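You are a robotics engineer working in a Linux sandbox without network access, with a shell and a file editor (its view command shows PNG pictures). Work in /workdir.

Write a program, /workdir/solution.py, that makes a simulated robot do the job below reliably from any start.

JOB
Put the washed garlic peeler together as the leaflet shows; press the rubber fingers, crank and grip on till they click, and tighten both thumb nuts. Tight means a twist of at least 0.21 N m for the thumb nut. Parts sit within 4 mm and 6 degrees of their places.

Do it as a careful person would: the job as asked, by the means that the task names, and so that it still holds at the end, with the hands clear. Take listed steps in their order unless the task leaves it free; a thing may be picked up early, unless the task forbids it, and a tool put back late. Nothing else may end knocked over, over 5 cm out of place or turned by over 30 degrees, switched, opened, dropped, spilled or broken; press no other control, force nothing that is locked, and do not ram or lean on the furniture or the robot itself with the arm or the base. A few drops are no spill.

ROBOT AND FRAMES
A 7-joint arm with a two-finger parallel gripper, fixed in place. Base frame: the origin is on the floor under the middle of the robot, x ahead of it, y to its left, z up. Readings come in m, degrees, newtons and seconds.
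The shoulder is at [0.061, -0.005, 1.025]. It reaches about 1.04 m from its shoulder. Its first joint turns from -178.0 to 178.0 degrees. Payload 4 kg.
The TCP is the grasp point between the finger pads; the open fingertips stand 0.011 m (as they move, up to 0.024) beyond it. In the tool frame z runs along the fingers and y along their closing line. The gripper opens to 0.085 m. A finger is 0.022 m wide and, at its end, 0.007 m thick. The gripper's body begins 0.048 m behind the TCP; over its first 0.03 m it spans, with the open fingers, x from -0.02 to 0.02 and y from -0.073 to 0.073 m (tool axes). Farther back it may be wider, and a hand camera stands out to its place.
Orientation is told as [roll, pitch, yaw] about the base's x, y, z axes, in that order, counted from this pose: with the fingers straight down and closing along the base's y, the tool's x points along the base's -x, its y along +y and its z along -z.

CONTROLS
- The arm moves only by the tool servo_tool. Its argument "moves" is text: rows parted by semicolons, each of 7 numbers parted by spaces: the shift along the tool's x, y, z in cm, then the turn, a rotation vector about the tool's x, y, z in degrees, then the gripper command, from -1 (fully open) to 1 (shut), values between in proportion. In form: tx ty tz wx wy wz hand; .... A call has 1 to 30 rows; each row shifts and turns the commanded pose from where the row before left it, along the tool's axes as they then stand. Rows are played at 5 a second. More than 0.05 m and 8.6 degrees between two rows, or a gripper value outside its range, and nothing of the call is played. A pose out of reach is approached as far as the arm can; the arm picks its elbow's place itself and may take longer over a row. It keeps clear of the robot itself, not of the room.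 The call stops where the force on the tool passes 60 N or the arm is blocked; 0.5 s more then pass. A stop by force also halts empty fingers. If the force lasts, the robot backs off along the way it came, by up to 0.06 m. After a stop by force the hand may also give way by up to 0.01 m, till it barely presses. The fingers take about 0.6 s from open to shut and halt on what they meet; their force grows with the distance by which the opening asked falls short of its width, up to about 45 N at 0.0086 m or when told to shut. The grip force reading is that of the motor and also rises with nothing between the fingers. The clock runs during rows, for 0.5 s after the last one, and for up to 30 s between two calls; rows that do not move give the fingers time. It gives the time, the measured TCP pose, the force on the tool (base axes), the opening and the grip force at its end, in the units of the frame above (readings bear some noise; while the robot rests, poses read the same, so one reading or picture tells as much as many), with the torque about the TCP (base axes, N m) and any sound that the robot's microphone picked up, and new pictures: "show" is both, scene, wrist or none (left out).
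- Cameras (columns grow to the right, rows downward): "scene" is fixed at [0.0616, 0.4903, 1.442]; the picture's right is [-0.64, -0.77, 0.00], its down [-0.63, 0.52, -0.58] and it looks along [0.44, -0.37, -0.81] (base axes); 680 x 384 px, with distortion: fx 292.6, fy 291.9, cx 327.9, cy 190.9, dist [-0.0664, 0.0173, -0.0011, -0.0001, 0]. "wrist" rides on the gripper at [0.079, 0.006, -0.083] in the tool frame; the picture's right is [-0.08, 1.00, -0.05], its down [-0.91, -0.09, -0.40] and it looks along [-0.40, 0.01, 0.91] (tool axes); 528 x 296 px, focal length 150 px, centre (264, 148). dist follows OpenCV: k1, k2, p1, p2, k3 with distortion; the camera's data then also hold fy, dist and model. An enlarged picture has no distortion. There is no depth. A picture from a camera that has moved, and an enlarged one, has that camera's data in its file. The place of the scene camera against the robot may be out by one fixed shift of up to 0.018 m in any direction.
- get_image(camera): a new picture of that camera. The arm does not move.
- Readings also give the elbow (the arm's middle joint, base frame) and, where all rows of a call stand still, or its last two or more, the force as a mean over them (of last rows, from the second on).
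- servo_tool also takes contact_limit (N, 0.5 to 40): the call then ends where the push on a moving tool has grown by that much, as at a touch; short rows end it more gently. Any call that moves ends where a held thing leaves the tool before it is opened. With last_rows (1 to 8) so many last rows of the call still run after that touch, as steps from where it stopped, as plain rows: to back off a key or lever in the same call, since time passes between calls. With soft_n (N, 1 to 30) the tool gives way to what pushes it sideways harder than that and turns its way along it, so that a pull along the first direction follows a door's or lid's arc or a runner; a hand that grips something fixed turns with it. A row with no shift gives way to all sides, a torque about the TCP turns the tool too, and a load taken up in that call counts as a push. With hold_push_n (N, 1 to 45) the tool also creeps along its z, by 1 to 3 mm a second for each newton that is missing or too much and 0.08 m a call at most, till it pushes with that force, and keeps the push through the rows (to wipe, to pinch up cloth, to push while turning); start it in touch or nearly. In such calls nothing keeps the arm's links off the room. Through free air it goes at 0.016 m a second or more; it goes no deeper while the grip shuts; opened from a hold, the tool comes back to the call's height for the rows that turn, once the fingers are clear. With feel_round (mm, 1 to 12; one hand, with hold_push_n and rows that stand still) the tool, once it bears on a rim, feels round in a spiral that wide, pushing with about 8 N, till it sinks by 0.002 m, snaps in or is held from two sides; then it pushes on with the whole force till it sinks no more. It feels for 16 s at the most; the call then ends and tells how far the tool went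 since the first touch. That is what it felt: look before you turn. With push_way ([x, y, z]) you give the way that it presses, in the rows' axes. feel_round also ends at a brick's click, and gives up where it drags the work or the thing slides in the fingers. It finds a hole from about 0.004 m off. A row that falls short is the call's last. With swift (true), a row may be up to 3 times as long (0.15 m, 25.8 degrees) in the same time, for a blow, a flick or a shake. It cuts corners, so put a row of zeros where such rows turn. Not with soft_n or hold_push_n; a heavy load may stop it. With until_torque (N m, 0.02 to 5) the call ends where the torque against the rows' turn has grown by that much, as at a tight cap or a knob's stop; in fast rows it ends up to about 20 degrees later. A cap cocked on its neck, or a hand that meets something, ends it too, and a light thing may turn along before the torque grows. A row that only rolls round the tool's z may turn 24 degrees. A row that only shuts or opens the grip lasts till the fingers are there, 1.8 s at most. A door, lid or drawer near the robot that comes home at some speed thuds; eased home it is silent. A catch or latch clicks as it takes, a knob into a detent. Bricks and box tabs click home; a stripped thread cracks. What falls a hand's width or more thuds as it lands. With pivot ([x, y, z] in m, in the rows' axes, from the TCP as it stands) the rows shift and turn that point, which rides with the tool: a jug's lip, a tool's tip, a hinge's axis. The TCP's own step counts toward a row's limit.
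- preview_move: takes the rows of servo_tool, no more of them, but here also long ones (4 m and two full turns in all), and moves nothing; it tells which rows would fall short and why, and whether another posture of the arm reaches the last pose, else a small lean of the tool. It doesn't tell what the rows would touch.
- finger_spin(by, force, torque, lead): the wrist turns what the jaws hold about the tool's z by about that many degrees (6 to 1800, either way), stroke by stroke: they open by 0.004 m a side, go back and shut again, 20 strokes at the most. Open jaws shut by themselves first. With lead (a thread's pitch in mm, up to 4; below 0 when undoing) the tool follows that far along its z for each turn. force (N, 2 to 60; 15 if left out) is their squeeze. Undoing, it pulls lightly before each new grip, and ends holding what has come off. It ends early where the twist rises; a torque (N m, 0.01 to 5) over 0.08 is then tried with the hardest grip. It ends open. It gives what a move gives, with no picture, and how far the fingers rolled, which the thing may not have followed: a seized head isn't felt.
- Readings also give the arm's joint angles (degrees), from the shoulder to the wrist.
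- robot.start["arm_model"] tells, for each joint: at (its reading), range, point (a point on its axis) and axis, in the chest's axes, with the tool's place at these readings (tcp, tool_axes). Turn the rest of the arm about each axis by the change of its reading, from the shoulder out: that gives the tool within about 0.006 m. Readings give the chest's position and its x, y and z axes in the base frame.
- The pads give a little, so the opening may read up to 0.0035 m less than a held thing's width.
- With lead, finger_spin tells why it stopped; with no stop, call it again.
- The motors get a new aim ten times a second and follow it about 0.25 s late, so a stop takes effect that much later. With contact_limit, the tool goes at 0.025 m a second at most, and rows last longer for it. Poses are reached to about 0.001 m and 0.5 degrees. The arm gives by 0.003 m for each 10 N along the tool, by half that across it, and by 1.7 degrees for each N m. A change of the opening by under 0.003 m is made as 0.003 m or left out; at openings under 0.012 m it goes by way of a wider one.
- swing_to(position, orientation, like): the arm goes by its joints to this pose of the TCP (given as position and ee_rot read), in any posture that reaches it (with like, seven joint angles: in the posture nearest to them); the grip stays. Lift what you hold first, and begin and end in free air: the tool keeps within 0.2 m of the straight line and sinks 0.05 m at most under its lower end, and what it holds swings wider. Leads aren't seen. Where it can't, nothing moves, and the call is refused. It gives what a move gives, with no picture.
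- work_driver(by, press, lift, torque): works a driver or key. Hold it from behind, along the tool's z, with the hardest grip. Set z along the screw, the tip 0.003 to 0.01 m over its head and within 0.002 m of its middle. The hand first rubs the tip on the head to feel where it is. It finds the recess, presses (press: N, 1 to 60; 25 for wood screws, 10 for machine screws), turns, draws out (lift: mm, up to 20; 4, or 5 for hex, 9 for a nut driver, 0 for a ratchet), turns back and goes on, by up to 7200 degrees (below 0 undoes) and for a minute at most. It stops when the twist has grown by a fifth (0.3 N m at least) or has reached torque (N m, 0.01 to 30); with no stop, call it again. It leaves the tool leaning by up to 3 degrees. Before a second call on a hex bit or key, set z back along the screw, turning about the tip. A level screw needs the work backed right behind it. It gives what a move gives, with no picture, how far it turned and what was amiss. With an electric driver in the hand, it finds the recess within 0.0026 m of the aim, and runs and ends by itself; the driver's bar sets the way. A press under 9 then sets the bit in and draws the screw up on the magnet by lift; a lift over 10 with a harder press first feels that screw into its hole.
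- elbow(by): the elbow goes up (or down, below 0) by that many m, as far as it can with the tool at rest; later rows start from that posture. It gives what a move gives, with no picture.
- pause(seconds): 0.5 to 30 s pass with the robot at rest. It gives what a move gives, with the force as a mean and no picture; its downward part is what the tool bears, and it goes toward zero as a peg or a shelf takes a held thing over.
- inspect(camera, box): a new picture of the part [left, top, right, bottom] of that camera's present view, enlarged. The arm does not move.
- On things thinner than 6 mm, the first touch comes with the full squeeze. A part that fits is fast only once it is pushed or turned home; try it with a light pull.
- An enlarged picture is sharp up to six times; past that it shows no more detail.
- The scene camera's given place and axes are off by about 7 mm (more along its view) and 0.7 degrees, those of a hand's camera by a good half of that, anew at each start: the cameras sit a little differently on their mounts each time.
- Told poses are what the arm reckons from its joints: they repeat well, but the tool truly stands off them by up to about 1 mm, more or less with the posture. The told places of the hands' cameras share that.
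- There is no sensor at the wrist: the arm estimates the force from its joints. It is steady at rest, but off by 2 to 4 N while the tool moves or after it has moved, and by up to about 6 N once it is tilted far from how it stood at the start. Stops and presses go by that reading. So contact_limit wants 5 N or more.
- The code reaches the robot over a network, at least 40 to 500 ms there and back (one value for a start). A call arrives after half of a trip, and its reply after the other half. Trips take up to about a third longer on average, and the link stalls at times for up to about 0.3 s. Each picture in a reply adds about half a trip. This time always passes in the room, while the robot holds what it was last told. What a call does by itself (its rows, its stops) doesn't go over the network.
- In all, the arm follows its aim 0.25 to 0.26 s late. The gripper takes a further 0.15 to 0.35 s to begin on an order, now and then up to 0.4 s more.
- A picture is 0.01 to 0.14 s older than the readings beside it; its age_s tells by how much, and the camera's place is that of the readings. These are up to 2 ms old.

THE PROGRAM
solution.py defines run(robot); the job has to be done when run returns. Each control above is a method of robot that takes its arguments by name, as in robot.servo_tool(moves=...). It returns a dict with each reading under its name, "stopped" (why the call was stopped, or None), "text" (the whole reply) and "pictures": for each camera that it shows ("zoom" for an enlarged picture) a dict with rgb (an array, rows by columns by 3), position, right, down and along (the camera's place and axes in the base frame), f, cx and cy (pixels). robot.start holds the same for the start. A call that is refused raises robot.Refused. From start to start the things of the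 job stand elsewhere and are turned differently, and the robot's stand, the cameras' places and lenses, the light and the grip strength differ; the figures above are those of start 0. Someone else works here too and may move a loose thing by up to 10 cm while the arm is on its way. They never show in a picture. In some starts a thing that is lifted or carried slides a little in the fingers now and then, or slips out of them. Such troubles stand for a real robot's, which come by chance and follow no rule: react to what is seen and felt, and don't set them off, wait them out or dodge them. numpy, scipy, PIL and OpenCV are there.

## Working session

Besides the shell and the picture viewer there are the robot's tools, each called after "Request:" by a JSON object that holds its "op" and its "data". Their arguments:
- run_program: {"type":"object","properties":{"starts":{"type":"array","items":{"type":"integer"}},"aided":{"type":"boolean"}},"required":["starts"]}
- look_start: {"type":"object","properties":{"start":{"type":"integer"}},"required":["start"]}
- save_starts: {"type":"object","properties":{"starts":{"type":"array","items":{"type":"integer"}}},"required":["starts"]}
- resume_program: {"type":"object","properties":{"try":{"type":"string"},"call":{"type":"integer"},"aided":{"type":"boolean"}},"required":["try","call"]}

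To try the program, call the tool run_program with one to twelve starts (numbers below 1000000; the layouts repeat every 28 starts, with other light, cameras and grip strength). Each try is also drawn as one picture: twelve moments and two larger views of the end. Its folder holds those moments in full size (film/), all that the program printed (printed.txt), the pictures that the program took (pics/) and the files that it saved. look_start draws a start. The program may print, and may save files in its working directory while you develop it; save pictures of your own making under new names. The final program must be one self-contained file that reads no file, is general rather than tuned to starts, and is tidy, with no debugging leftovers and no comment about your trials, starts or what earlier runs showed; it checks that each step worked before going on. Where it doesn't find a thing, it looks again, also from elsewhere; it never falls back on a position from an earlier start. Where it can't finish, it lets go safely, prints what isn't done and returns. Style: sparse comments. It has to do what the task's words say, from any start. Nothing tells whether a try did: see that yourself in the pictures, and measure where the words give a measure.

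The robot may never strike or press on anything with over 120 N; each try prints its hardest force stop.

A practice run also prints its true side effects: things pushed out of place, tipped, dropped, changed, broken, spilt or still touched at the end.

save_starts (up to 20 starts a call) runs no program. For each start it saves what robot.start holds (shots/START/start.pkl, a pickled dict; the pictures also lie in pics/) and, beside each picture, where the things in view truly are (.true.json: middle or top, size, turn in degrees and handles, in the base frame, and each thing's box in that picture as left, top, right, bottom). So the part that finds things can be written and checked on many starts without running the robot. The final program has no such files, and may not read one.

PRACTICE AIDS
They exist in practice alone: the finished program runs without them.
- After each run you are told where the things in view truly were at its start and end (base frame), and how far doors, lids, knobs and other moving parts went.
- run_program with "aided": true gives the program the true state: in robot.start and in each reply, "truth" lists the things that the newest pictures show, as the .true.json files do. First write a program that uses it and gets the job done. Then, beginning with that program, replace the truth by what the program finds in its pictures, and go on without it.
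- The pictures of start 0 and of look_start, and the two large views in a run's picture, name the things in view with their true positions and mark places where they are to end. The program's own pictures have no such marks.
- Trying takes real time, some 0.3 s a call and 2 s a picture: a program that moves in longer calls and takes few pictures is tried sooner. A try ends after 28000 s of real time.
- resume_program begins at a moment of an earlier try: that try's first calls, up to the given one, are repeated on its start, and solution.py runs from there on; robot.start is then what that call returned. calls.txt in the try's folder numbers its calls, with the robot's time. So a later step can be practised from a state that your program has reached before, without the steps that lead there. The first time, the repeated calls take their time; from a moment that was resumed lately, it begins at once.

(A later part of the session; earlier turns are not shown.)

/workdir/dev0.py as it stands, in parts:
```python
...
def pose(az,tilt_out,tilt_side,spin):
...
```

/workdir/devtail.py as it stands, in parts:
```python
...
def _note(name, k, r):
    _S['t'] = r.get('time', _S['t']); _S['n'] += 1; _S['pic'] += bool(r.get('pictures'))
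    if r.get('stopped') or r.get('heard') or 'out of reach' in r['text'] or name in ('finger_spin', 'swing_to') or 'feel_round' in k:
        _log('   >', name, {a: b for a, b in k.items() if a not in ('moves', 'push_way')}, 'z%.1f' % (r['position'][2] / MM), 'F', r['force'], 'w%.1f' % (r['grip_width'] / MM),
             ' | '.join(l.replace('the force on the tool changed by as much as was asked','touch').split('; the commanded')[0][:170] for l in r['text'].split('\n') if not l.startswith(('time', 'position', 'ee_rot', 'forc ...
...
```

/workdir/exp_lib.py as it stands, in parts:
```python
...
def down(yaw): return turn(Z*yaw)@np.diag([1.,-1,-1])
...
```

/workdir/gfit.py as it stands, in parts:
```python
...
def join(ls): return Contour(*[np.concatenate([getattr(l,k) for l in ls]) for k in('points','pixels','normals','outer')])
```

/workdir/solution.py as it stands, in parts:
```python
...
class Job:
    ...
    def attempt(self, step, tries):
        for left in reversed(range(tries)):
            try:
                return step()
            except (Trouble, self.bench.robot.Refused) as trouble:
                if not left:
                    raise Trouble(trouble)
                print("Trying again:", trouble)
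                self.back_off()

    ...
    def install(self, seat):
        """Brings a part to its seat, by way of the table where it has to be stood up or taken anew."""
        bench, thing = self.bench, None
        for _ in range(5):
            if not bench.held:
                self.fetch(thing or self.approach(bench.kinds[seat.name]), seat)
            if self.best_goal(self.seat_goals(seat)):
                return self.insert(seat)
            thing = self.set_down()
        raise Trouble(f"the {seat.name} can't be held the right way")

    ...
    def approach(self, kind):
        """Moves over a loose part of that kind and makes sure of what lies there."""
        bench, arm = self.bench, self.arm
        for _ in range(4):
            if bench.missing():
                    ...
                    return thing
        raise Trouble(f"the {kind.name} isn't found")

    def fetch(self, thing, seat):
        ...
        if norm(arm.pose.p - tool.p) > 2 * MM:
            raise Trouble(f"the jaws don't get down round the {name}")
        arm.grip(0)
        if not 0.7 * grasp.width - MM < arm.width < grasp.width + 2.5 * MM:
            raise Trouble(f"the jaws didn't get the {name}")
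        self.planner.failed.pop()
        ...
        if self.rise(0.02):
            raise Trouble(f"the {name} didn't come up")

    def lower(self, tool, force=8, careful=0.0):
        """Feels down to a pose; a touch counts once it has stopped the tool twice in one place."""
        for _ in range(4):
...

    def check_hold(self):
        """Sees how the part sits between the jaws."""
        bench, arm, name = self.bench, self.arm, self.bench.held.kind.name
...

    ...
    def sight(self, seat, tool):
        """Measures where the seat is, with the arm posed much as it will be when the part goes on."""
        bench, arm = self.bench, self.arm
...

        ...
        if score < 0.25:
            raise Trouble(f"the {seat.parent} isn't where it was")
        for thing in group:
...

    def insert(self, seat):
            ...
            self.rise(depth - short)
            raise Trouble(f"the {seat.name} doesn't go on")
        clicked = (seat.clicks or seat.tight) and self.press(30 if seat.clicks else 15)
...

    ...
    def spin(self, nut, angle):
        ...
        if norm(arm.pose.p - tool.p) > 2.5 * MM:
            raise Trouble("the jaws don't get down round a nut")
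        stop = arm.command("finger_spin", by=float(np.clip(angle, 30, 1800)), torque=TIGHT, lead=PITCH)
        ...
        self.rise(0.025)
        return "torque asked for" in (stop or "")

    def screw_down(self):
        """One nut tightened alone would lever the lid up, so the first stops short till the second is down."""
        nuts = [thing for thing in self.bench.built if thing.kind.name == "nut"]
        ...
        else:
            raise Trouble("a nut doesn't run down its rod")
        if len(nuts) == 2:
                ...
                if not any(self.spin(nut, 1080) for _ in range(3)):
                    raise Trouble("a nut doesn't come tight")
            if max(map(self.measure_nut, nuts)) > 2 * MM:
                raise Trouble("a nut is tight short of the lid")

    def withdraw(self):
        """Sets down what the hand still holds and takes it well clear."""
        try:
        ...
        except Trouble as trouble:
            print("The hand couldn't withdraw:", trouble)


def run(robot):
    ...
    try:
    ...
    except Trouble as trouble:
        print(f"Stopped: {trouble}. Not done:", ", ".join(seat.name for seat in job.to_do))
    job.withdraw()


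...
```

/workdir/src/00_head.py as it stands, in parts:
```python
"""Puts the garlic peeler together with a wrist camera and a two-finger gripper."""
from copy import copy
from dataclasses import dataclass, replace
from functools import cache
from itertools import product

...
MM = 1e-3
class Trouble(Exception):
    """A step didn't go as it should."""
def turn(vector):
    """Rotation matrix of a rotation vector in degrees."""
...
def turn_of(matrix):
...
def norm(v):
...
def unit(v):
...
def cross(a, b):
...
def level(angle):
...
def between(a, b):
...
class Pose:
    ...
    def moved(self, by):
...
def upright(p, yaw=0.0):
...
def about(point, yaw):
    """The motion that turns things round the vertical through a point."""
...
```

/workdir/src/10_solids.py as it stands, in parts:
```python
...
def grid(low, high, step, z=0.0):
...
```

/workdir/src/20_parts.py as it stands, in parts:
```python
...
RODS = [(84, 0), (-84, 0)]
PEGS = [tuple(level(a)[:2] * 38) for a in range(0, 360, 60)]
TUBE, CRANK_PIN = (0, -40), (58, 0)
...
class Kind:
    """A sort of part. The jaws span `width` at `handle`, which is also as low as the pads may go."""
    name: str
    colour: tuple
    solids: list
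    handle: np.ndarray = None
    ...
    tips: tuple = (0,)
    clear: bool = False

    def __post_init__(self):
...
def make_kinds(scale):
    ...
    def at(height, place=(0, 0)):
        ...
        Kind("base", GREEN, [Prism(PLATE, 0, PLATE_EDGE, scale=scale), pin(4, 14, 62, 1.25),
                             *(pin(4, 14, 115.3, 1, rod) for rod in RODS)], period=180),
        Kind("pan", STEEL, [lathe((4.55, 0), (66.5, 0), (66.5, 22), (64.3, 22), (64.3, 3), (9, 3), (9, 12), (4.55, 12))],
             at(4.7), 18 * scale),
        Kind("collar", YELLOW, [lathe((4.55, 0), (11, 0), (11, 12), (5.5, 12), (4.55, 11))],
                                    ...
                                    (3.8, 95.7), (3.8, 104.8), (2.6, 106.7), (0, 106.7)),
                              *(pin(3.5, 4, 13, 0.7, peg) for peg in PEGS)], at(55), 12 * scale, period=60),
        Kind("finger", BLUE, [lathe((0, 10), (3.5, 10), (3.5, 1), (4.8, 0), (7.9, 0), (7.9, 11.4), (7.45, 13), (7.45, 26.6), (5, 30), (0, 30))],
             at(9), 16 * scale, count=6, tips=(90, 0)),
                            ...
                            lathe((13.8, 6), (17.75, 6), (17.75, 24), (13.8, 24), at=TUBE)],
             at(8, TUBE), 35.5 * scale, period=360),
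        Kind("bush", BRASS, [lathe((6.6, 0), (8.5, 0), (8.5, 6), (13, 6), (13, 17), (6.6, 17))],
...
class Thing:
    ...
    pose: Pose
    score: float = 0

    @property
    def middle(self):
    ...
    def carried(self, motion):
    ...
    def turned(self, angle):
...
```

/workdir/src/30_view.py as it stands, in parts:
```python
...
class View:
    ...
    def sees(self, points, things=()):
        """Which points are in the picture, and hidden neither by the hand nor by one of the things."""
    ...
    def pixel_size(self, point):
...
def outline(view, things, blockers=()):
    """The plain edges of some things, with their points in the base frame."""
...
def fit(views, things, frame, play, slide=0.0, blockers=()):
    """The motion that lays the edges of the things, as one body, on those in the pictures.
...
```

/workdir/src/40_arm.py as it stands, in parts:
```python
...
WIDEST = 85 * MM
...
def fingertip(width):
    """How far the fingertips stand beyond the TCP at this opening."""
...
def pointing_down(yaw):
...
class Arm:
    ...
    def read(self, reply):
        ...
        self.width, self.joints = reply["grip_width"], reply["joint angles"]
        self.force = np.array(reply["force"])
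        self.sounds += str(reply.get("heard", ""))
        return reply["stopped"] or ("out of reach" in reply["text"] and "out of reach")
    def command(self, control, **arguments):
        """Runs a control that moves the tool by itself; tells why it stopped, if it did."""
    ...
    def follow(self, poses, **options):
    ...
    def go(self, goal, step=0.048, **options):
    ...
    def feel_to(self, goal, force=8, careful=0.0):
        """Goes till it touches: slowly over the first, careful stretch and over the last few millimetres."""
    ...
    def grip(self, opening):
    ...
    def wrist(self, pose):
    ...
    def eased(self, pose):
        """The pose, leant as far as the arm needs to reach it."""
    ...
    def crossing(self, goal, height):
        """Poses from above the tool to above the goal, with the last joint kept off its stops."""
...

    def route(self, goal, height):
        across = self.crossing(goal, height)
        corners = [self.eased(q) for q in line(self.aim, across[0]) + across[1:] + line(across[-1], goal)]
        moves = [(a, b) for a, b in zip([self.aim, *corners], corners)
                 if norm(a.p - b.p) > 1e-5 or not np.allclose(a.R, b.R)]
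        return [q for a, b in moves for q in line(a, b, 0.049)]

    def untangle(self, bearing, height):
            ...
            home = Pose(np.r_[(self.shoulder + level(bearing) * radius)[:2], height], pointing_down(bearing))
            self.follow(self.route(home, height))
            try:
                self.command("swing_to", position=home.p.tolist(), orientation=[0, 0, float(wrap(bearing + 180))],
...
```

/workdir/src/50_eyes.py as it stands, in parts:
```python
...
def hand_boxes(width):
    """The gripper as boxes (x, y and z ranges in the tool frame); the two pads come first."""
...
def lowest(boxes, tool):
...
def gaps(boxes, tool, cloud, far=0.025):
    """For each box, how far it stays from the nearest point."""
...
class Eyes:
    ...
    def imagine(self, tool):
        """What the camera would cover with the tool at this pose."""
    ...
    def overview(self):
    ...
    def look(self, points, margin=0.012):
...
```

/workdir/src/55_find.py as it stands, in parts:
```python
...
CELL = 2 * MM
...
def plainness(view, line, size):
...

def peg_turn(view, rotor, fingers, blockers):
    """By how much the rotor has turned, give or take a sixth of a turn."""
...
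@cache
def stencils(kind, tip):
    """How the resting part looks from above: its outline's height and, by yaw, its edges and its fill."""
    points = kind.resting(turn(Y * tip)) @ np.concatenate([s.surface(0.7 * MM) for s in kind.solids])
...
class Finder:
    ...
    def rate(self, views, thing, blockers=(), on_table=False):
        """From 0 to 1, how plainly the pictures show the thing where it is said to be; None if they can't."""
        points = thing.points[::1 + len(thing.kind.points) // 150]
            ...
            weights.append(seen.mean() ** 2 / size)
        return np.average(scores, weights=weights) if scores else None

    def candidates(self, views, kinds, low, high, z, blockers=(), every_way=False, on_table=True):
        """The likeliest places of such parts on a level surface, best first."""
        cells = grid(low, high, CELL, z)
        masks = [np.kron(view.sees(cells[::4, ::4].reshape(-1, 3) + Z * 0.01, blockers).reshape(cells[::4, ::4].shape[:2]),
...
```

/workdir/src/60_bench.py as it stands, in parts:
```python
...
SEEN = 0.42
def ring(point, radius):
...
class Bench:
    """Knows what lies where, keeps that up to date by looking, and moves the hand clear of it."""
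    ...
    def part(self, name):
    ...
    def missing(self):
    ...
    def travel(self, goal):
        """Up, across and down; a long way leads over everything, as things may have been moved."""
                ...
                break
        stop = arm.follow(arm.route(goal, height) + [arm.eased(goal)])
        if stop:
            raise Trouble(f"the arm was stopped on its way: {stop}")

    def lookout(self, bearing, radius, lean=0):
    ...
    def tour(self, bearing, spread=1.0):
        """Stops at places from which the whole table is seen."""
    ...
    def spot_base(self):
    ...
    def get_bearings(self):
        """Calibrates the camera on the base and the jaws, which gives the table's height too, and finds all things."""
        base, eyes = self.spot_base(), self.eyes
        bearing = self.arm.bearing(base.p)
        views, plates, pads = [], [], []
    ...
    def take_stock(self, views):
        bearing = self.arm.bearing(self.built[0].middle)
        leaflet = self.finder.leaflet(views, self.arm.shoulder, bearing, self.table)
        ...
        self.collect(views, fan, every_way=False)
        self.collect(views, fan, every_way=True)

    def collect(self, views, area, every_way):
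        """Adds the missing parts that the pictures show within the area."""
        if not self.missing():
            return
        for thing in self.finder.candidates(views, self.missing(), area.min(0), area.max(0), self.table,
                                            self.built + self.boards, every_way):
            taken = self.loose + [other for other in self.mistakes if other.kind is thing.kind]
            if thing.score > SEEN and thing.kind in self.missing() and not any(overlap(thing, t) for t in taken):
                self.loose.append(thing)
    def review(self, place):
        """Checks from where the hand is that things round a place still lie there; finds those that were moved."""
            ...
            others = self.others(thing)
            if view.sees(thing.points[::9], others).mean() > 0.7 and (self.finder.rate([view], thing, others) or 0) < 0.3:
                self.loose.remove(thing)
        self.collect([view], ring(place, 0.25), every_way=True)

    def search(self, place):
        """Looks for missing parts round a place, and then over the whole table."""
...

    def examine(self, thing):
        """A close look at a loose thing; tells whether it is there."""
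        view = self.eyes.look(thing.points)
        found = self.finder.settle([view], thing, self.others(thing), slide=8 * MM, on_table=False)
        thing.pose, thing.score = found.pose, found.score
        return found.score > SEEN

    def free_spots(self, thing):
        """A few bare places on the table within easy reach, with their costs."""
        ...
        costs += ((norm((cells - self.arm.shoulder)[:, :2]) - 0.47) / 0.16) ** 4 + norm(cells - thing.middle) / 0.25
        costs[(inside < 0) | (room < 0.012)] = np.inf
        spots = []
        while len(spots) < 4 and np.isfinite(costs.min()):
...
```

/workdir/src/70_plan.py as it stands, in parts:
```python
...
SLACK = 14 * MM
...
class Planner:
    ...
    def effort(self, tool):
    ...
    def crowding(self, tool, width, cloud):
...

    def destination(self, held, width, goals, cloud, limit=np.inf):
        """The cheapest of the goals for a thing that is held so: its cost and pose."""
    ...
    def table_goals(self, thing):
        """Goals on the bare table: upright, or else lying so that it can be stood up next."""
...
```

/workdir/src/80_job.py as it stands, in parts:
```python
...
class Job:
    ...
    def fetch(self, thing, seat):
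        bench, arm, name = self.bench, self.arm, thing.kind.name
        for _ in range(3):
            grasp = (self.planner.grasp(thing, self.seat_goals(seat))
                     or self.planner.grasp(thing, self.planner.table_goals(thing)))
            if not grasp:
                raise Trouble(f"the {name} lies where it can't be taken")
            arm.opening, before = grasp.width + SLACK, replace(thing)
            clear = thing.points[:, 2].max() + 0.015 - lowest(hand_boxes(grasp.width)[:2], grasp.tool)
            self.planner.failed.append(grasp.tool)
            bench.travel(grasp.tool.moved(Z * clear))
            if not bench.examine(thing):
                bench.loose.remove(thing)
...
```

View /workdir/v/m.png

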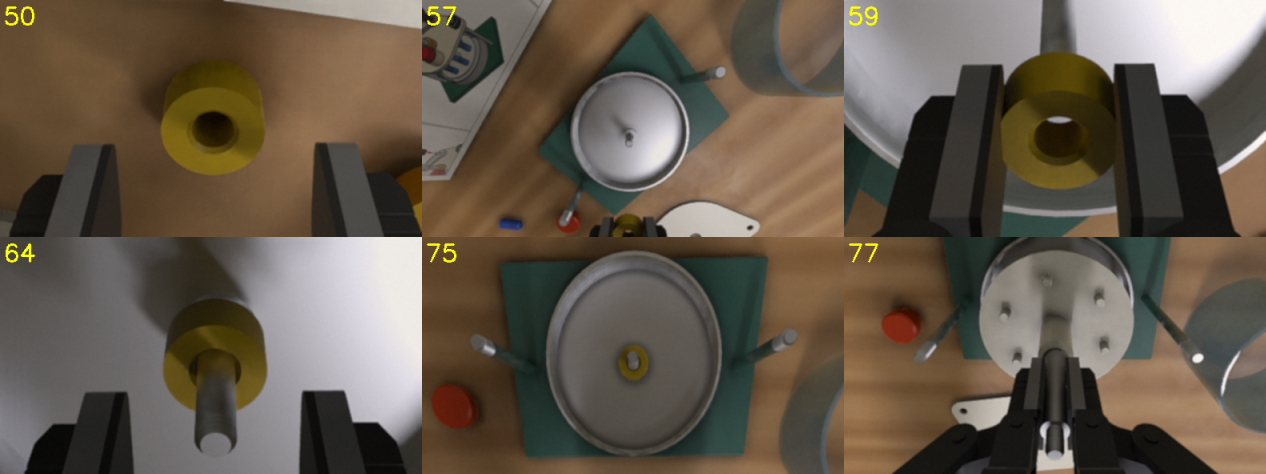

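```bash
cd /workdir && cp -r src hist/src_before_rework && python - <<'E'
import re
def sub(path, old, new):
    s=open(path).read(); assert s.count(old)==1,(path,old,s.count(old)); open(path,'w').write(s.replace(old,new))

sub('src/40_arm.py','''        self.force = np.array(reply["force"])
''','''        self.force, self.elbow = np.array(reply["force"]), np.array(reply["elbow"])
''')
sub('src/40_arm.py','''    def route(self, goal, height):
        across = self.crossing(goal, height)
        corners = [self.eased(q) for q in line(self.aim, across[0]) + across[1:] + line(across[-1], goal)]
        moves = [(a, b) for a, b in zip([self.aim, *corners], corners)
                 if norm(a.p - b.p) > 1e-5 or not np.allclose(a.R, b.R)]
        return [q for a, b in moves for q in line(a, b, 0.049)]
''','''    def glide(self, *stations):
        """Goes through free air from station to station, leaning the tool where the arm needs that."""
        poses = [self.eased(q) for a, b in pairwise([self.aim, *stations]) for q in line(a, b)]
        moves = [(a, b) for a, b in pairwise([self.aim, *poses]) if norm(a.p - b.p) > 1e-5 or not np.allclose(a.R, b.R)]
        return self.follow([q for a, b in moves for q in line(a, b, 0.049)] + poses[-1:])

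    def lift_elbow(self):
        """Wide turns of the tool swing the elbow out, where it comes near the work and the joints' limits."""
        along = unit(self.wrist(self.pose))
        if between(cross(along, self.elbow - self.shoulder), cross(along, Z)) > 20:
            self.command("elbow", by=0.4)
''')
sub('src/40_arm.py','''            self.follow(self.route(home, height))
''','''            self.glide(*self.crossing(home, height), home)
''')
sub('src/00_head.py','from itertools import product','from itertools import pairwise, product')
sub('src/60_bench.py','''        stop = arm.follow(arm.route(goal, height) + [arm.eased(goal)])
        if stop:
            raise Trouble(f"the arm was stopped on its way: {stop}")
''','''        for _ in range(3):
            stop = arm.glide(*arm.crossing(goal, height))
            arm.lift_elbow()
            if not stop and arm.pose.p[2] > goal.p[2] + 2 * MM:
                stop = arm.glide(goal)
            if stop != "out of reach":
                break
        if stop:
            raise Trouble(f"the arm was stopped on its way: {stop}")
''')
sub('src/60_bench.py','''    def collect(self, views, area, every_way):
        """Adds the missing parts that the pictures show within the area."""
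        if not self.missing():
            return
        for thing in self.finder.candidates(views, self.missing(), area.min(0), area.max(0), self.table,
                                            self.built + self.boards, every_way):
            taken = self.loose + [other for other in self.mistakes if other.kind is thing.kind]
''','''    def collect(self, views, area, every_way=True, height=0):
        """Adds the missing parts that the pictures show within the area, resting that high over the table."""
        if not self.missing():
            return
        for thing in self.finder.candidates(views, self.missing(), area, self.table + height,
                                            self.built + self.boards, every_way, on_table=not height):
            taken = self.loose + [other for other in self.mistakes if other.kind is thing.kind]
            taken += [other for other in self.built if other.kind.radius < 0.03 and other.middle[2] > self.table + height]
''')
sub('src/60_bench.py','''        self.collect(views, fan, every_way=True)
''','''        self.collect(views, fan)
''')
sub('src/60_bench.py','''        self.collect([view], ring(place, 0.25), every_way=True)
''','''        self.collect([view], ring(place, 0.25))
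''')
s=open('src/60_bench.py').read()
a=s.index('    def search(self, place):'); b=s.index('    def examine(self, thing):')
s=s[:a]+'''    def views_round(self, place, span):
        bearing, radius = self.arm.bearing(place), norm((place - self.arm.shoulder)[:2])
        views = []
        for side in -1, 1:
            self.lookout(bearing + side * 6 / radius, np.clip(radius - 0.1, 0.33, 0.6), 20 * (radius > 0.4))
            views.append(self.eyes.look(ring(np.r_[place[:2], self.table], span)))
        return views

    def search(self, place):
        """Looks for missing parts round a place, then on the peeler, and then over the whole table."""
        base = self.part("base").middle
        self.collect(self.views_round(place, 0.2), ring(place, 0.3))
        if self.missing():
            views = self.views_round(base, 0.14)
            for thing in reversed(self.built):
                if thing.kind.deck:
                    self.collect(views, ring(base, thing.kind.radius), height=thing.pose.p[2] + thing.kind.deck - self.table)
        for spread in 1.3, 0.7:
            if self.missing():
                self.take_stock([self.eyes.overview() for _ in self.tour(self.arm.bearing(base), spread)])
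                self.mistakes = []

    def find_peeler(self):
        """Finds the base anew, with all that stands on it."""
        base = self.part("base")
        found = self.finder.candidates(self.views_round(base.middle, 0.22), [base.kind], ring(base.middle, 0.3), self.table)[0]
        motion = min((found.turned(angle).pose @ base.pose.inv for angle in (0, 180)), key=lambda m: abs(m.yaw))
        if found.score > 0.25 and norm(motion @ base.points - base.points).max() > 4 * MM:
            for thing in self.built:
                thing.pose = upright(motion.p * [1, 1, 0], motion.yaw) @ thing.pose

'''+s[b:]
s=s.replace('''        thing.pose, thing.score = found.pose, found.score
        return found.score > SEEN
''','''        if found.score < SEEN:
            self.loose.remove(thing)
            self.mistakes.append(thing)
            raise Trouble(f"the {thing.kind.name} isn't where it was seen")
        thing.pose, thing.score = found.pose, found.score
''').replace('''"""A close look at a loose thing; tells whether it is there."""''','''"""A close look at a loose thing."""''')
s=s.replace('self.arm.bearing(self.built[0].middle)','self.arm.bearing(self.part("base").middle)')
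open('src/60_bench.py','w').write(s)

sub('src/55_find.py','def candidates(self, views, kinds, low, high, z,','def candidates(self, views, kinds, area, z,')
sub('src/55_find.py','cells = grid(low, high, CELL, z)','cells = grid(area.min(0), area.max(0), CELL, z)')
s=open('src/55_find.py').read()
a=s.index('def peg_turn('); b=s.index('@cache\ndef stencils')
s=s[:a]+'''def turn_on_shaft(view, things, blockers):
    """How the rotor with its fingers, or the crank, has turned since it was last seen."""
    first, *others = things
    telling = replace(first, kind=replace(first.kind, solids=first.kind.solids[1:]))
    size = view.pixel_size(first.pose.p)

    def support(angle):
        line = outline(view, [thing.carried(about(first.pose.p, angle)) for thing in [telling, *others]], blockers)
        return plainness(view, line, size).sum() / (len(line) + 20)

    rough = max(np.arange(-30, 30, 1.5), key=support)
    angles = rough + np.arange(0, 360, first.kind.period)
    return about(first.pose.p, max(angles, key=lambda angle: support(angle) - 0.02 * (angle != rough)))


'''+s[b:]
open('src/55_find.py','w').write(s)

sub('src/20_parts.py','''    """A sort of part. The jaws span `width` at `handle`, which is also as low as the pads may go."""
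''','''    """A sort of part. The jaws span `width` at `handle`, which is also as low as the pads may go.

    It looks the same after a turn by `period`, can rest tipped by `tips`, and bears things at the height `deck`."""
''')
sub('src/20_parts.py','''    clear: bool = False
''','''    deck: float = 0
    clear: bool = False
''')
sub('src/20_parts.py','for rod in RODS)], period=180)','for rod in RODS)], period=180, deck=14 * scale)')
sub('src/20_parts.py','at(4.7), 18 * scale)','at(4.7), 18 * scale, deck=3 * scale)')
sub('src/20_parts.py',' for peg in PEGS)], at(55), 12 * scale, period=60)',' for peg in PEGS)],\n             at(55), 12 * scale, period=60, deck=4 * scale)')
sub('src/20_parts.py','35.5 * scale, period=360)','35.5 * scale, period=360, deck=6 * scale)')
E
python --version
```

```text
Python 3.13.15
```

```bash
cd /workdir && cat > src/80_job.py <<'E'
# ---------------------------------------------------------------- handling parts

class Hand:
    """Takes parts up, carries them and sets them down."""

    def __init__(self, bench):
        self.bench, self.arm, self.planner = bench, bench.arm, Planner(bench)
        self.width, self.last_place = 0, self.arm.pose.p

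    def rise(self, by):
        return self.arm.follow([self.arm.eased(q) for q in line(self.arm.aim, self.arm.aim.moved(Z * by), 0.02)])

    def hover(self, tool, height):
        """Goes above a tool pose; one that can't be got to is shunned from then on."""
        self.planner.failed.append(tool)
        self.bench.travel(tool.moved(Z * height))
        self.planner.failed.pop()

    def lower(self, tool, careful=0.0):
        """Feels down to a pose; a touch counts once it has stopped the tool twice in one place."""
        for _ in range(4):
            height = self.arm.pose.p[2]
            if not self.arm.feel_to(tool, 8, careful) or not tool.p[2] + 3 * MM < self.arm.pose.p[2] < height - MM:
                return
            careful = 5 * MM

    def back_off(self):
        arm, bench = self.arm, self.bench
        if bench.held and arm.width < 0.5 * self.width:
            bench.held = None
        if not bench.held and arm.opening < arm.width - MM:
            arm.grip(min(WIDEST, arm.width + 8 * MM))
        self.last_place = arm.pose.p
        self.rise(0.05 * (arm.pose.p[2] < bench.table + 0.3))

    def best_goal(self, goals):
        return self.planner.destination(self.bench.held, self.width, goals, self.bench.cloud())[1]

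    def approach(self, kind):
        """Moves over a loose part of that kind and makes sure of what lies there."""
        bench, arm = self.bench, self.arm
        for _ in range(4):
            if bench.missing():
                bench.search(self.last_place)
            things = [thing for thing in bench.loose if thing.kind is kind]
            if things:
                thing = min(things, key=lambda t: t.lying + t.tries + norm(t.middle - arm.pose.p))
                self.last_place, bearing = thing.middle, arm.bearing(thing.middle)
                radius = np.clip(norm((thing.middle - arm.shoulder)[:2]), 0.3, 0.78)
                arm.opening = kind.width + SLACK
                place = np.r_[(arm.shoulder + level(bearing) * radius)[:2], thing.points[:, 2].min() + 0.21]
                bench.travel(Pose(place, pointing_down(bearing) @ turn(Y * 15 * (radius > 0.4))))
                bench.review(thing.middle)
                if thing in bench.loose:
                    return thing
        raise Trouble(f"the {kind.name} isn't found")

    def line_up_on(self, thing, goals):
        """Chooses a grasp and brings the open jaws over it, as a close look corrects it."""
        thing.tries += 1
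        for _ in range(3):
            grasp = self.planner.grasp(thing, goals) or self.planner.grasp(thing, self.planner.table_goals(thing))
            if not grasp:
                raise Trouble(f"the {thing.kind.name} lies where it can't be taken")
            self.arm.opening, before = grasp.width + SLACK, replace(thing)
            clear = thing.points[:, 2].max() + 0.015 - lowest(hand_boxes(grasp.width)[:2], grasp.tool)
            self.hover(grasp.tool, clear)
            self.bench.examine(thing)
            motion = thing.pose @ before.pose.inv
            if norm(thing.middle - before.middle) < 5 * MM and norm(turn_of(motion.R)) < 10:
                self.arm.go((motion @ grasp.tool).moved(Z * (clear - 0.01)))
                return replace(grasp, tool=motion @ grasp.tool)
        raise Trouble(f"the pictures of the {thing.kind.name} don't agree")

    def fetch(self, thing, goals):
        bench, arm, name = self.bench, self.arm, thing.kind.name
        grasp = self.line_up_on(thing, goals)
        self.planner.failed.append(grasp.tool)
        self.lower(grasp.tool)
        if norm(arm.pose.p - grasp.tool.p) > 2.5 * MM:
            raise Trouble(f"the jaws don't get down round the {name}")
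        arm.grip(0)
        if not 0.7 * grasp.width - MM < arm.width < grasp.width + 2.5 * MM:
            raise Trouble(f"the jaws didn't get the {name}")
        self.planner.failed.pop()
        bench.loose.remove(thing)
        bench.held, self.width = Thing(thing.kind, grasp.hold), arm.width
        self.check_hold()
        if self.rise(0.02):
            raise Trouble(f"the {name} didn't come up")

    def check_hold(self, may_have_slid=False):
        """Sees how the part sits between the jaws."""
        bench, arm, others = self.bench, self.arm, self.bench.others()
        if arm.width < 0.5 * self.width:
            raise Trouble(f"the {bench.held.kind.name} slipped out")
        view = bench.eyes.look(arm.pose @ bench.held.points, 0.01)
        thing = bench.held.carried(view.tool)
        pads = view.tool @ upright(Z * (fingertip(arm.width) - 6 * MM))
        spin = 2 * bool(thing.kind.period)
        guesses = [(thing, [1, 0.3, 0.3, 0.3, 1, spin], 0)]
        for sag, swing in product((0, 6 * MM), (0, 12, -12)) if may_have_slid else ():
            slid = thing.carried((pads @ Pose(np.zeros(3), turn(Y * swing)) @ pads.inv).moved(-Z * sag))
            guesses.append((slid, [3, 0.3, 3, 0.3, 6, spin], 0.08))
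        best = 0.25
        for guess, play, doubt in guesses:
            found = guess.carried(fit([view], [guess], pads, play, 5 * MM, others))
            score = bench.finder.rate([view], found, others) - doubt
            if score > best:
                best, bench.held.pose = score, view.tool.inv @ found.pose

    def let_go(self):
        thing, self.bench.held = Thing(self.bench.held.kind, self.arm.pose @ self.bench.held.pose), None
        self.arm.grip(self.width + 9 * MM)
        self.last_place = thing.middle
        self.rise(thing.points[:, 2].max() + 0.02 - lowest(hand_boxes(self.arm.width)[:2], self.arm.pose))
        return thing

    def set_down(self):
        """Sets the part on the table, upright if the hold allows."""
        bench, arm = self.bench, self.arm
        goal = self.best_goal(self.planner.table_goals(bench.held.carried(arm.pose)))
        if not goal:
            return self.lay_aside()
        self.hover(goal @ bench.held.pose.inv, 0.016)
        self.check_hold(may_have_slid=True)
        tool = goal @ bench.held.pose.inv
        if not self.planner.allows(tool, self.width):
            raise Trouble(f"the {bench.held.kind.name} has slid in the jaws")
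        arm.go(tool.moved(Z * 5 * MM))
        arm.feel_to(tool.moved(-Z * 0.8 * MM), 6)
        bench.loose.append(replace(self.let_go(), pose=goal))
        return bench.loose[-1]

    def lay_aside(self):
        """Lowers the part onto a bare place just as it hangs; it has to be found again afterwards."""
        bench, arm = self.bench, self.arm
        spot = bench.free_spots(bench.held.carried(arm.pose))[0][1]
        tool = Pose(spot, pointing_down(arm.bearing(spot)))
        points = tool @ bench.held.points
        tool = tool.moved(spot - np.r_[points.mean(0)[:2], points[:, 2].min()])
        bench.travel(tool.moved(Z * 0.03))
        self.lower(tool.moved(-Z * 0.015))
        self.let_go()

    def press(self, force, farthest=7 * MM):
        """Pushes down, harder and harder and free of side force, till a click is heard or a limit is reached."""
        arm, start, way = self.arm, self.arm.pose, np.zeros(3)
        while "snap" not in arm.sounds and arm.force[2] < force and start.p[2] - arm.pose.p[2] < farthest and way[2] > -0.05:
            step = np.r_[(0.7 * (start.p - arm.pose.p) + arm.force * MM / 4)[:2], -3 * MM]
            way += step
            if arm.go(arm.aim.moved(step), 1.6 * MM):
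                return
        arm.go(arm.aim.moved(arm.pose.p - start.p - way + Z * MM), 4 * MM)
        arm.aim = arm.pose

    def press_on(self, thing, top, straddle, force):
        """Presses on a point with the fingertips, which stand that far apart."""
        arm, planner, cloud = self.arm, self.planner, self.bench.cloud(thing)
        arm.opening = straddle
        tool = min((Pose(top + Z * fingertip(straddle), pointing_down(yaw)) for yaw in range(0, 360, 15)),
                   key=lambda q: planner.effort(q) + min(20, planner.crowding(q, straddle, cloud)))
        self.hover(tool, 0.018)
        planner.failed.append(tool)
        self.lower(tool.moved(-Z * 3 * MM))
        self.press(force, arm.pose.p[2] - tool.p[2] + 6 * MM)
        self.rise(0.02)


# ---------------------------------------------------------------- the job

GAP = 7 * MM
ROTOR_TILT = 5
PITCH, NUT_SEAT, TIGHT = 1.25 * MM, 99, 0.35


@dataclass(frozen=True)
class Seat:
    """Where a part belongs on its parent, in mm.

    It slides down by `depth`, of which the last `snug` may be tight. It can be pressed at the height `top`
    with the fingertips `straddle` apart. The parent is measured within `window` of the seat."""
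    name: str
    parent: str
    place: tuple
    depth: float
    snug: float = 8
    top: float = 0
    straddle: float = 0
    window: float = 150
    fit: str = "loose"


STEPS = [
    Seat("pan", "base", (0, 0, 14), 48, top=12, straddle=13),
    Seat("collar", "base", (0, 0, 26), 36, top=12, straddle=13),
    Seat("rotor", "base", (0, 0, 38), 24, snug=12, top=106.7),
    *(Seat("finger", "rotor", (*peg, 4), 9, snug=4, top=30, fit="click") for peg in PEGS),
    Seat("drum", "pan", (0, 0, 3), 128),
    Seat("lid", "base", (0, 0, 92), 53, window=200),
    Seat("bush", "rotor", (0, 0, 54), 52.7, snug=5, top=17, straddle=16, window=45, fit="tight"),
    Seat("stopper", "lid", (*TUBE, 12.3), 11.7, top=24, window=45, fit="tight"),
    *(Seat("nut", "base", (*rod, 106.3), 9, snug=3, window=25, fit="thread") for rod in RODS),
    Seat("crank", "rotor", (0, 0, 95.7), 11, snug=5, top=20, window=35, fit="click"),
    Seat("grip", "crank", (*CRANK_PIN, 6.4), 10.8, snug=5, top=35, fit="click"),
]


class Job:
    def __init__(self, robot):
        self.bench = Bench(robot)
        self.arm, self.eyes, self.hand = self.bench.arm, self.bench.eyes, Hand(self.bench)
        self.to_do, self.placed, self.home = list(STEPS), {}, False

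    def run(self):
        self.attempt(3, self.bench.get_bearings)
        while self.to_do:
            self.attempt(9, self.mount, self.to_do[0])
            self.to_do.pop(0)

    def attempt(self, tries, step, *arguments):
        for left in reversed(range(tries)):
            try:
                return step(*arguments)
            except (Trouble, self.bench.robot.Refused) as trouble:
                self.hand.back_off()
                if not left:
                    raise Trouble(trouble)
                print("Trying again:", trouble)

    def mount(self, seat):
        if seat not in self.placed:
            self.install(seat)
        if seat.fit == "thread":
            self.screw_down(seat)
        else:
            self.secure(seat)

    def place_of(self, seat):
        return self.bench.part(seat.parent).pose @ (np.array(seat.place) * self.bench.scale)

    def seat_goals(self, seat):
        place, rise, yaws = self.place_of(seat), seat.depth * self.bench.scale + GAP, range(0, 360, 15)
        if seat.name == "lid":
            yaws = self.bench.part("base").pose.yaw + np.array([0, 180])
        if seat.name == "crank":
            yaws = [self.bench.part("lid").pose.yaw]

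        def goals(held):
            if between(held.pose.axis, -Z) < (14 if seat.fit == "click" else 50):
                yield from ((0, upright(place, yaw), rise) for yaw in yaws)

        return goals

    def install(self, seat):
        """Brings a part to its seat, by way of the table where it has to be stood up or taken anew."""
        bench, hand, thing = self.bench, self.hand, None
        for _ in range(6):
            if not bench.held:
                hand.fetch(thing or hand.approach(bench.kinds[seat.name]), self.seat_goals(seat))
            bench.held.tries += 1
            if bench.held.tries > 2:
                thing = hand.lay_aside()
            elif goal := hand.best_goal(self.seat_goals(seat)):
                return self.insert(seat, self.line_up(seat, goal))
            else:
                thing = hand.set_down()
        raise Trouble(f"the {seat.name} can't be held the right way")

    def look_past_part(self, points, tool):
        """A picture of some points, from near above the tool pose, that the held part hides little of."""
        bench, arm, cloud = self.bench, self.arm, self.bench.cloud()
        top = max(thing.points[:, 2].max() for thing in bench.built + bench.loose)
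        above = tool.moved(Z * (top + 0.025 - (tool @ bench.held.points)[:, 2].min()))

        def worth(shift):
            q = arm.eased(above.moved(turn(Z * above.yaw) @ shift))
            if gaps(hand_boxes(arm.width), q, cloud).min() < 0.012 or norm(arm.wrist(q)[:2]) < 0.2:
                return -1 - norm(shift)
            return self.eyes.imagine(q).sees(points[::1 + len(points) // 200], [bench.held.carried(q)]).mean() - norm(shift)

        shift = max((np.array([x, y, 0]) for x in (0, -0.04, -0.08, -0.12, 0.04) for y in (0, 0.08, -0.08)), key=worth)
        self.hand.hover(above.moved(turn(Z * above.yaw) @ shift), 0)
        return self.eyes.look(points)

    def sight(self, seat, tool):
        """Measures where the seat is, with the arm posed much as it will be when the part goes on."""
        bench, parent = self.bench, self.bench.part(seat.parent)
        entry = self.place_of(seat) + Z * seat.depth * bench.scale
        points = parent.points[norm(parent.points - entry) < seat.window * MM]
        view = self.look_past_part(points, tool)
        group = [thing for thing in bench.built if thing is parent or thing.kind.name == seat.name == "finger"]
        blockers = [*bench.others(*group), bench.held.carried(view.tool)]
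        motion, frame = upright([0, 0, 0]), upright(points.mean(0))
        play = [3, 3, 0, 0, 0, 4 * (seat.window > 100 and parent.kind.period > 0)]
        for slide in 8 * MM, 0.1 * MM:
            if seat.name == ("grip" if slide > MM else "finger"):
                motion = turn_on_shaft(view, [thing.carried(motion) for thing in group], blockers) @ motion
            motion = fit([view], [thing.carried(motion) for thing in group], frame, play, slide, blockers) @ motion
        score = bench.finder.rate([view], parent.carried(motion), blockers + group[1:])
        if score < 0.25:
            bench.find_peeler()
            raise Trouble(f"the {seat.parent} isn't where it was")
        for thing in group:
            thing.pose = motion @ thing.pose

    def line_up(self, seat, goal):
        """Brings the held part just over the mouth of its seat; gives the tool pose at which it is home."""
        bench, hand, depth = self.bench, self.hand, seat.depth * self.bench.scale
        parent = bench.part(seat.parent)
        yaw = goal.yaw - parent.pose.yaw
        self.sight(seat, goal @ bench.held.pose.inv)
        goal = upright(self.place_of(seat), parent.pose.yaw + yaw)
        hand.hover(goal @ bench.held.pose.inv, depth + GAP + 8 * MM)
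        hand.check_hold(may_have_slid=True)
        tool = goal @ bench.held.pose.inv
        if not hand.planner.allows(tool, hand.width) or self.arm.go(tool.moved(Z * (depth + 3 * MM))):
            raise Trouble(f"the {seat.name} can't be lined up as it is held")
        return tool

    def insert(self, seat, tool):
        arm, hand = self.arm, self.hand

        def short():
            return (arm.pose.p[2] - tool.p[2]) / MM

        arm.sounds = ""
        hand.lower(tool.moved(-Z * 1.5 * MM), careful=7 * MM)
        for slack in 0, 1:
            if short() > seat.snug + slack:
                arm.follow([arm.aim] * 5, hold_push_n=8, feel_round=4 + 2 * slack, push_way=(-arm.aim.R[2]).tolist())
                arm.aim = arm.pose
                hand.lower(Pose(np.r_[arm.pose.p[:2], tool.p[2] - 1.5 * MM], tool.R))
        if short() > seat.snug + 1 or arm.width < 0.5 * hand.width:
            hand.rise(seat.depth * self.bench.scale - short() * MM)
            raise Trouble(f"the {seat.name} doesn't go on")
        self.home = seat.fit == "loose" and short() < 1.8
        if seat.fit == "click":
            arm.go(self.yielding(seat) @ arm.aim, 2 * MM)
            hand.press(32)
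        elif seat.fit != "thread" and not self.home:
            hand.press(18, (short() + 1) * MM)
        thing = hand.let_go()
        self.placed[seat] = replace(thing, pose=upright(self.place_of(seat), thing.pose.yaw))
        self.bench.built.append(self.placed[seat])

    def yielding(self, seat):
        """How a seat moves under a push: the rotor tips on its collar."""
        place = self.place_of(seat)
        axis = unit(cross(Z, place - self.bench.part("base").pose.p))
        return Pose(place, turn(axis * ROTOR_TILT * (seat.name == "finger"))) @ upright(-place)

    def secure(self, seat):
        """Presses a part home where it isn't yet, and makes sure of it by ear or eye."""
        thing, clicks = self.placed[seat], seat.fit == "click"
        if not self.home and seat.top and not (clicks and "snap" in self.arm.sounds):
            self.arm.sounds = ""
            top = self.yielding(seat) @ (thing.pose.p + Z * seat.top * self.bench.scale)
            self.hand.press_on(thing, top, seat.straddle * MM, 50 if clicks else 42)
        if "snap" in self.arm.sounds if clicks else self.glance(thing):
            return
        high = (self.measure(seat) - self.place_of(seat))[2]
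        if high > (1 if clicks else 3) * MM:
            self.home = False
            if not seat.top or high > (seat.snug + 1) * MM:
                self.bench.loose.append(self.unplace(seat))
            raise Trouble(f"the {seat.name} isn't home")

    def unplace(self, seat):
        self.bench.built.remove(self.placed[seat])
        return self.placed.pop(seat)

    def glance(self, thing):
        """Whether the part shows in its place from where the hand is."""
        view, others = self.eyes.look(thing.points), self.bench.others(thing)
        play = [1, 1, 0, 0, 0, 5 * bool(thing.kind.period)]
        found = thing.carried(fit([view], [thing], upright(thing.middle), play, 3 * MM, others))
        score = self.bench.finder.rate([view], found, others)
        if score < 0.4 or norm(found.pose.p - thing.pose.p) > 2.5 * MM:
            return False
        thing.pose = upright(thing.pose.p, found.pose.yaw)
        return True

    def measure(self, seat):
        """Where a placed part is, from two sides; one that is off its seat counts as loose or lost again."""
        bench, thing, views = self.bench, self.placed[seat], []
        bearing, others = self.arm.bearing(thing.pose.p), bench.others(thing)
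        above = np.r_[thing.pose.p[:2], max(part.points[:, 2].max() for part in bench.built) + 0.055]
        for side in 90, -90:
            bench.travel(Pose(above + level(bearing + side) * 0.06, pointing_down(bearing)))
            views.append(self.eyes.look(thing.points, 0.02))
        play = [2, 2, 8, 1, 1, 5 * bool(thing.kind.period)]
        found = thing.carried(fit(views, [thing], upright(thing.middle), play, 6 * MM, others))
        score = bench.finder.rate(views, found, others)
        if score < 0.3:
            self.unplace(seat)
            raise Trouble(f"the {seat.name} isn't seen in its place")
        thing.pose = upright(found.pose.p, found.pose.yaw)
        if norm((thing.pose.p - self.place_of(seat))[:2]) > 9 * MM:
            bench.loose.append(self.unplace(seat))
            raise Trouble(f"the {seat.name} stands beside its place")
        return thing.pose.p

    def nut_gap(self, seat):
        return self.measure(seat)[2] - self.bench.table - NUT_SEAT * self.bench.scale

    def spin(self, seat, by):
        """Turns a nut down by that far at most; tells whether it came tight."""
        arm, nut = self.arm, self.placed[seat]
        tool = Pose(nut.pose @ nut.kind.handle + Z * fingertip(nut.kind.width), pointing_down(arm.bearing(nut.pose.p)))
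        arm.opening = nut.kind.width + SLACK
        self.hand.hover(tool, 0.016)
        self.hand.lower(tool)
        if norm(arm.pose.p - tool.p) > 2.5 * MM:
            raise Trouble("the jaws don't get down round a nut")
        stop = arm.command("finger_spin", by=float(np.clip(360 * by / PITCH, 30, 1800)), torque=TIGHT, lead=PITCH / MM)
        arm.opening = max(arm.width, nut.kind.width + 9 * MM)
        seated = self.bench.table + NUT_SEAT * self.bench.scale - nut.pose.p[2]
        nut.pose = nut.pose.moved(Z * max(seated, arm.pose.p[2] - tool.p[2]))
        self.hand.rise(0.025)
        slips_at = re.search(r"at about ([\d.]+) N m", stop or "")
        return "torque asked for" in (stop or "") or bool(slips_at) and float(slips_at[1]) > 0.27

    def screw_down(self, seat):
        """One nut tightened alone would lever the lid up, so the first stops short till the second is down."""
        nuts = [other for other in self.placed if other.fit == "thread"]
        leave = (2.5 if len(nuts) == 1 else 1) * MM
        for _ in range(5):
            gap = self.nut_gap(seat)
            if gap < leave + 1.2 * MM:
                break
            self.spin(seat, gap - leave)
        else:
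            raise Trouble("a nut doesn't run down its rod")
        if len(nuts) == 2:
            for nut in nuts * 2:
                if not any(self.spin(nut, 5 * MM) for _ in range(3)):
                    raise Trouble("a nut doesn't come tight")
            if max(map(self.nut_gap, nuts)) > 2.5 * MM:
                raise Trouble("a nut is tight short of the lid")

    def withdraw(self):
        """Sets down what the hand still holds and takes it well clear."""
        if self.bench.held:
            self.hand.lay_aside()
        self.bench.lookout(self.arm.bearing(self.arm.pose.p), 0.4)


def run(robot):
    cv2.setNumThreads(1)
    job = Job(robot)
    try:
        job.run()
        print("The peeler is together and both nuts are tight.")
    except Trouble as trouble:
        print(f"Stopped: {trouble}. Not done:", ", ".join(seat.name for seat in job.to_do))
    try:
        job.attempt(3, job.withdraw)
    except Trouble as trouble:
        print("The hand couldn't withdraw:", trouble)
E
python - <<'E'
def sub(path, old, new):
    s=open(path).read(); assert s.count(old)==1,(path,old,s.count(old)); open(path,'w').write(s.replace(old,new))
sub('src/00_head.py','from copy import copy','import re\nfrom copy import copy')
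sub('src/20_parts.py','''    score: float = 0
''','''    score: float = 0
    tries: int = 0
''')
sub('src/55_find.py','''where it is said to be; None if they can't."""''','''where it is said to be."""''')
sub('src/55_find.py','if scores else None','if scores else 0')
sub('src/60_bench.py','(self.finder.rate([view], thing, others) or 0) < 0.3','self.finder.rate([view], thing, others) < 0.3')
sub('src/70_plan.py','''    def destination(self''','''    def allows(self, tool, width):
        return np.isfinite(self.crowding(tool, width + 4 * MM, self.bench.cloud()))

    def destination(self''')
sub('src/60_bench.py','''        base, eyes = self.spot_base(), self.eyes
''','''        self.eyes.error = upright([0, 0, 0])
        base, eyes = self.spot_base(), self.eyes
''')
sub('src/60_bench.py','''        costs[(inside < 0) | (room < 0.012)] = np.inf
''','''        costs[(inside < 0) | (room < min(0.012, room[inside >= 0].max()))] = np.inf
''')
E
grep -n "or 0" src/*.py
```

```text
src/55_find.py:122:            return replace(result, score=self.rate(views, result, blockers, on_table) or 0)
```

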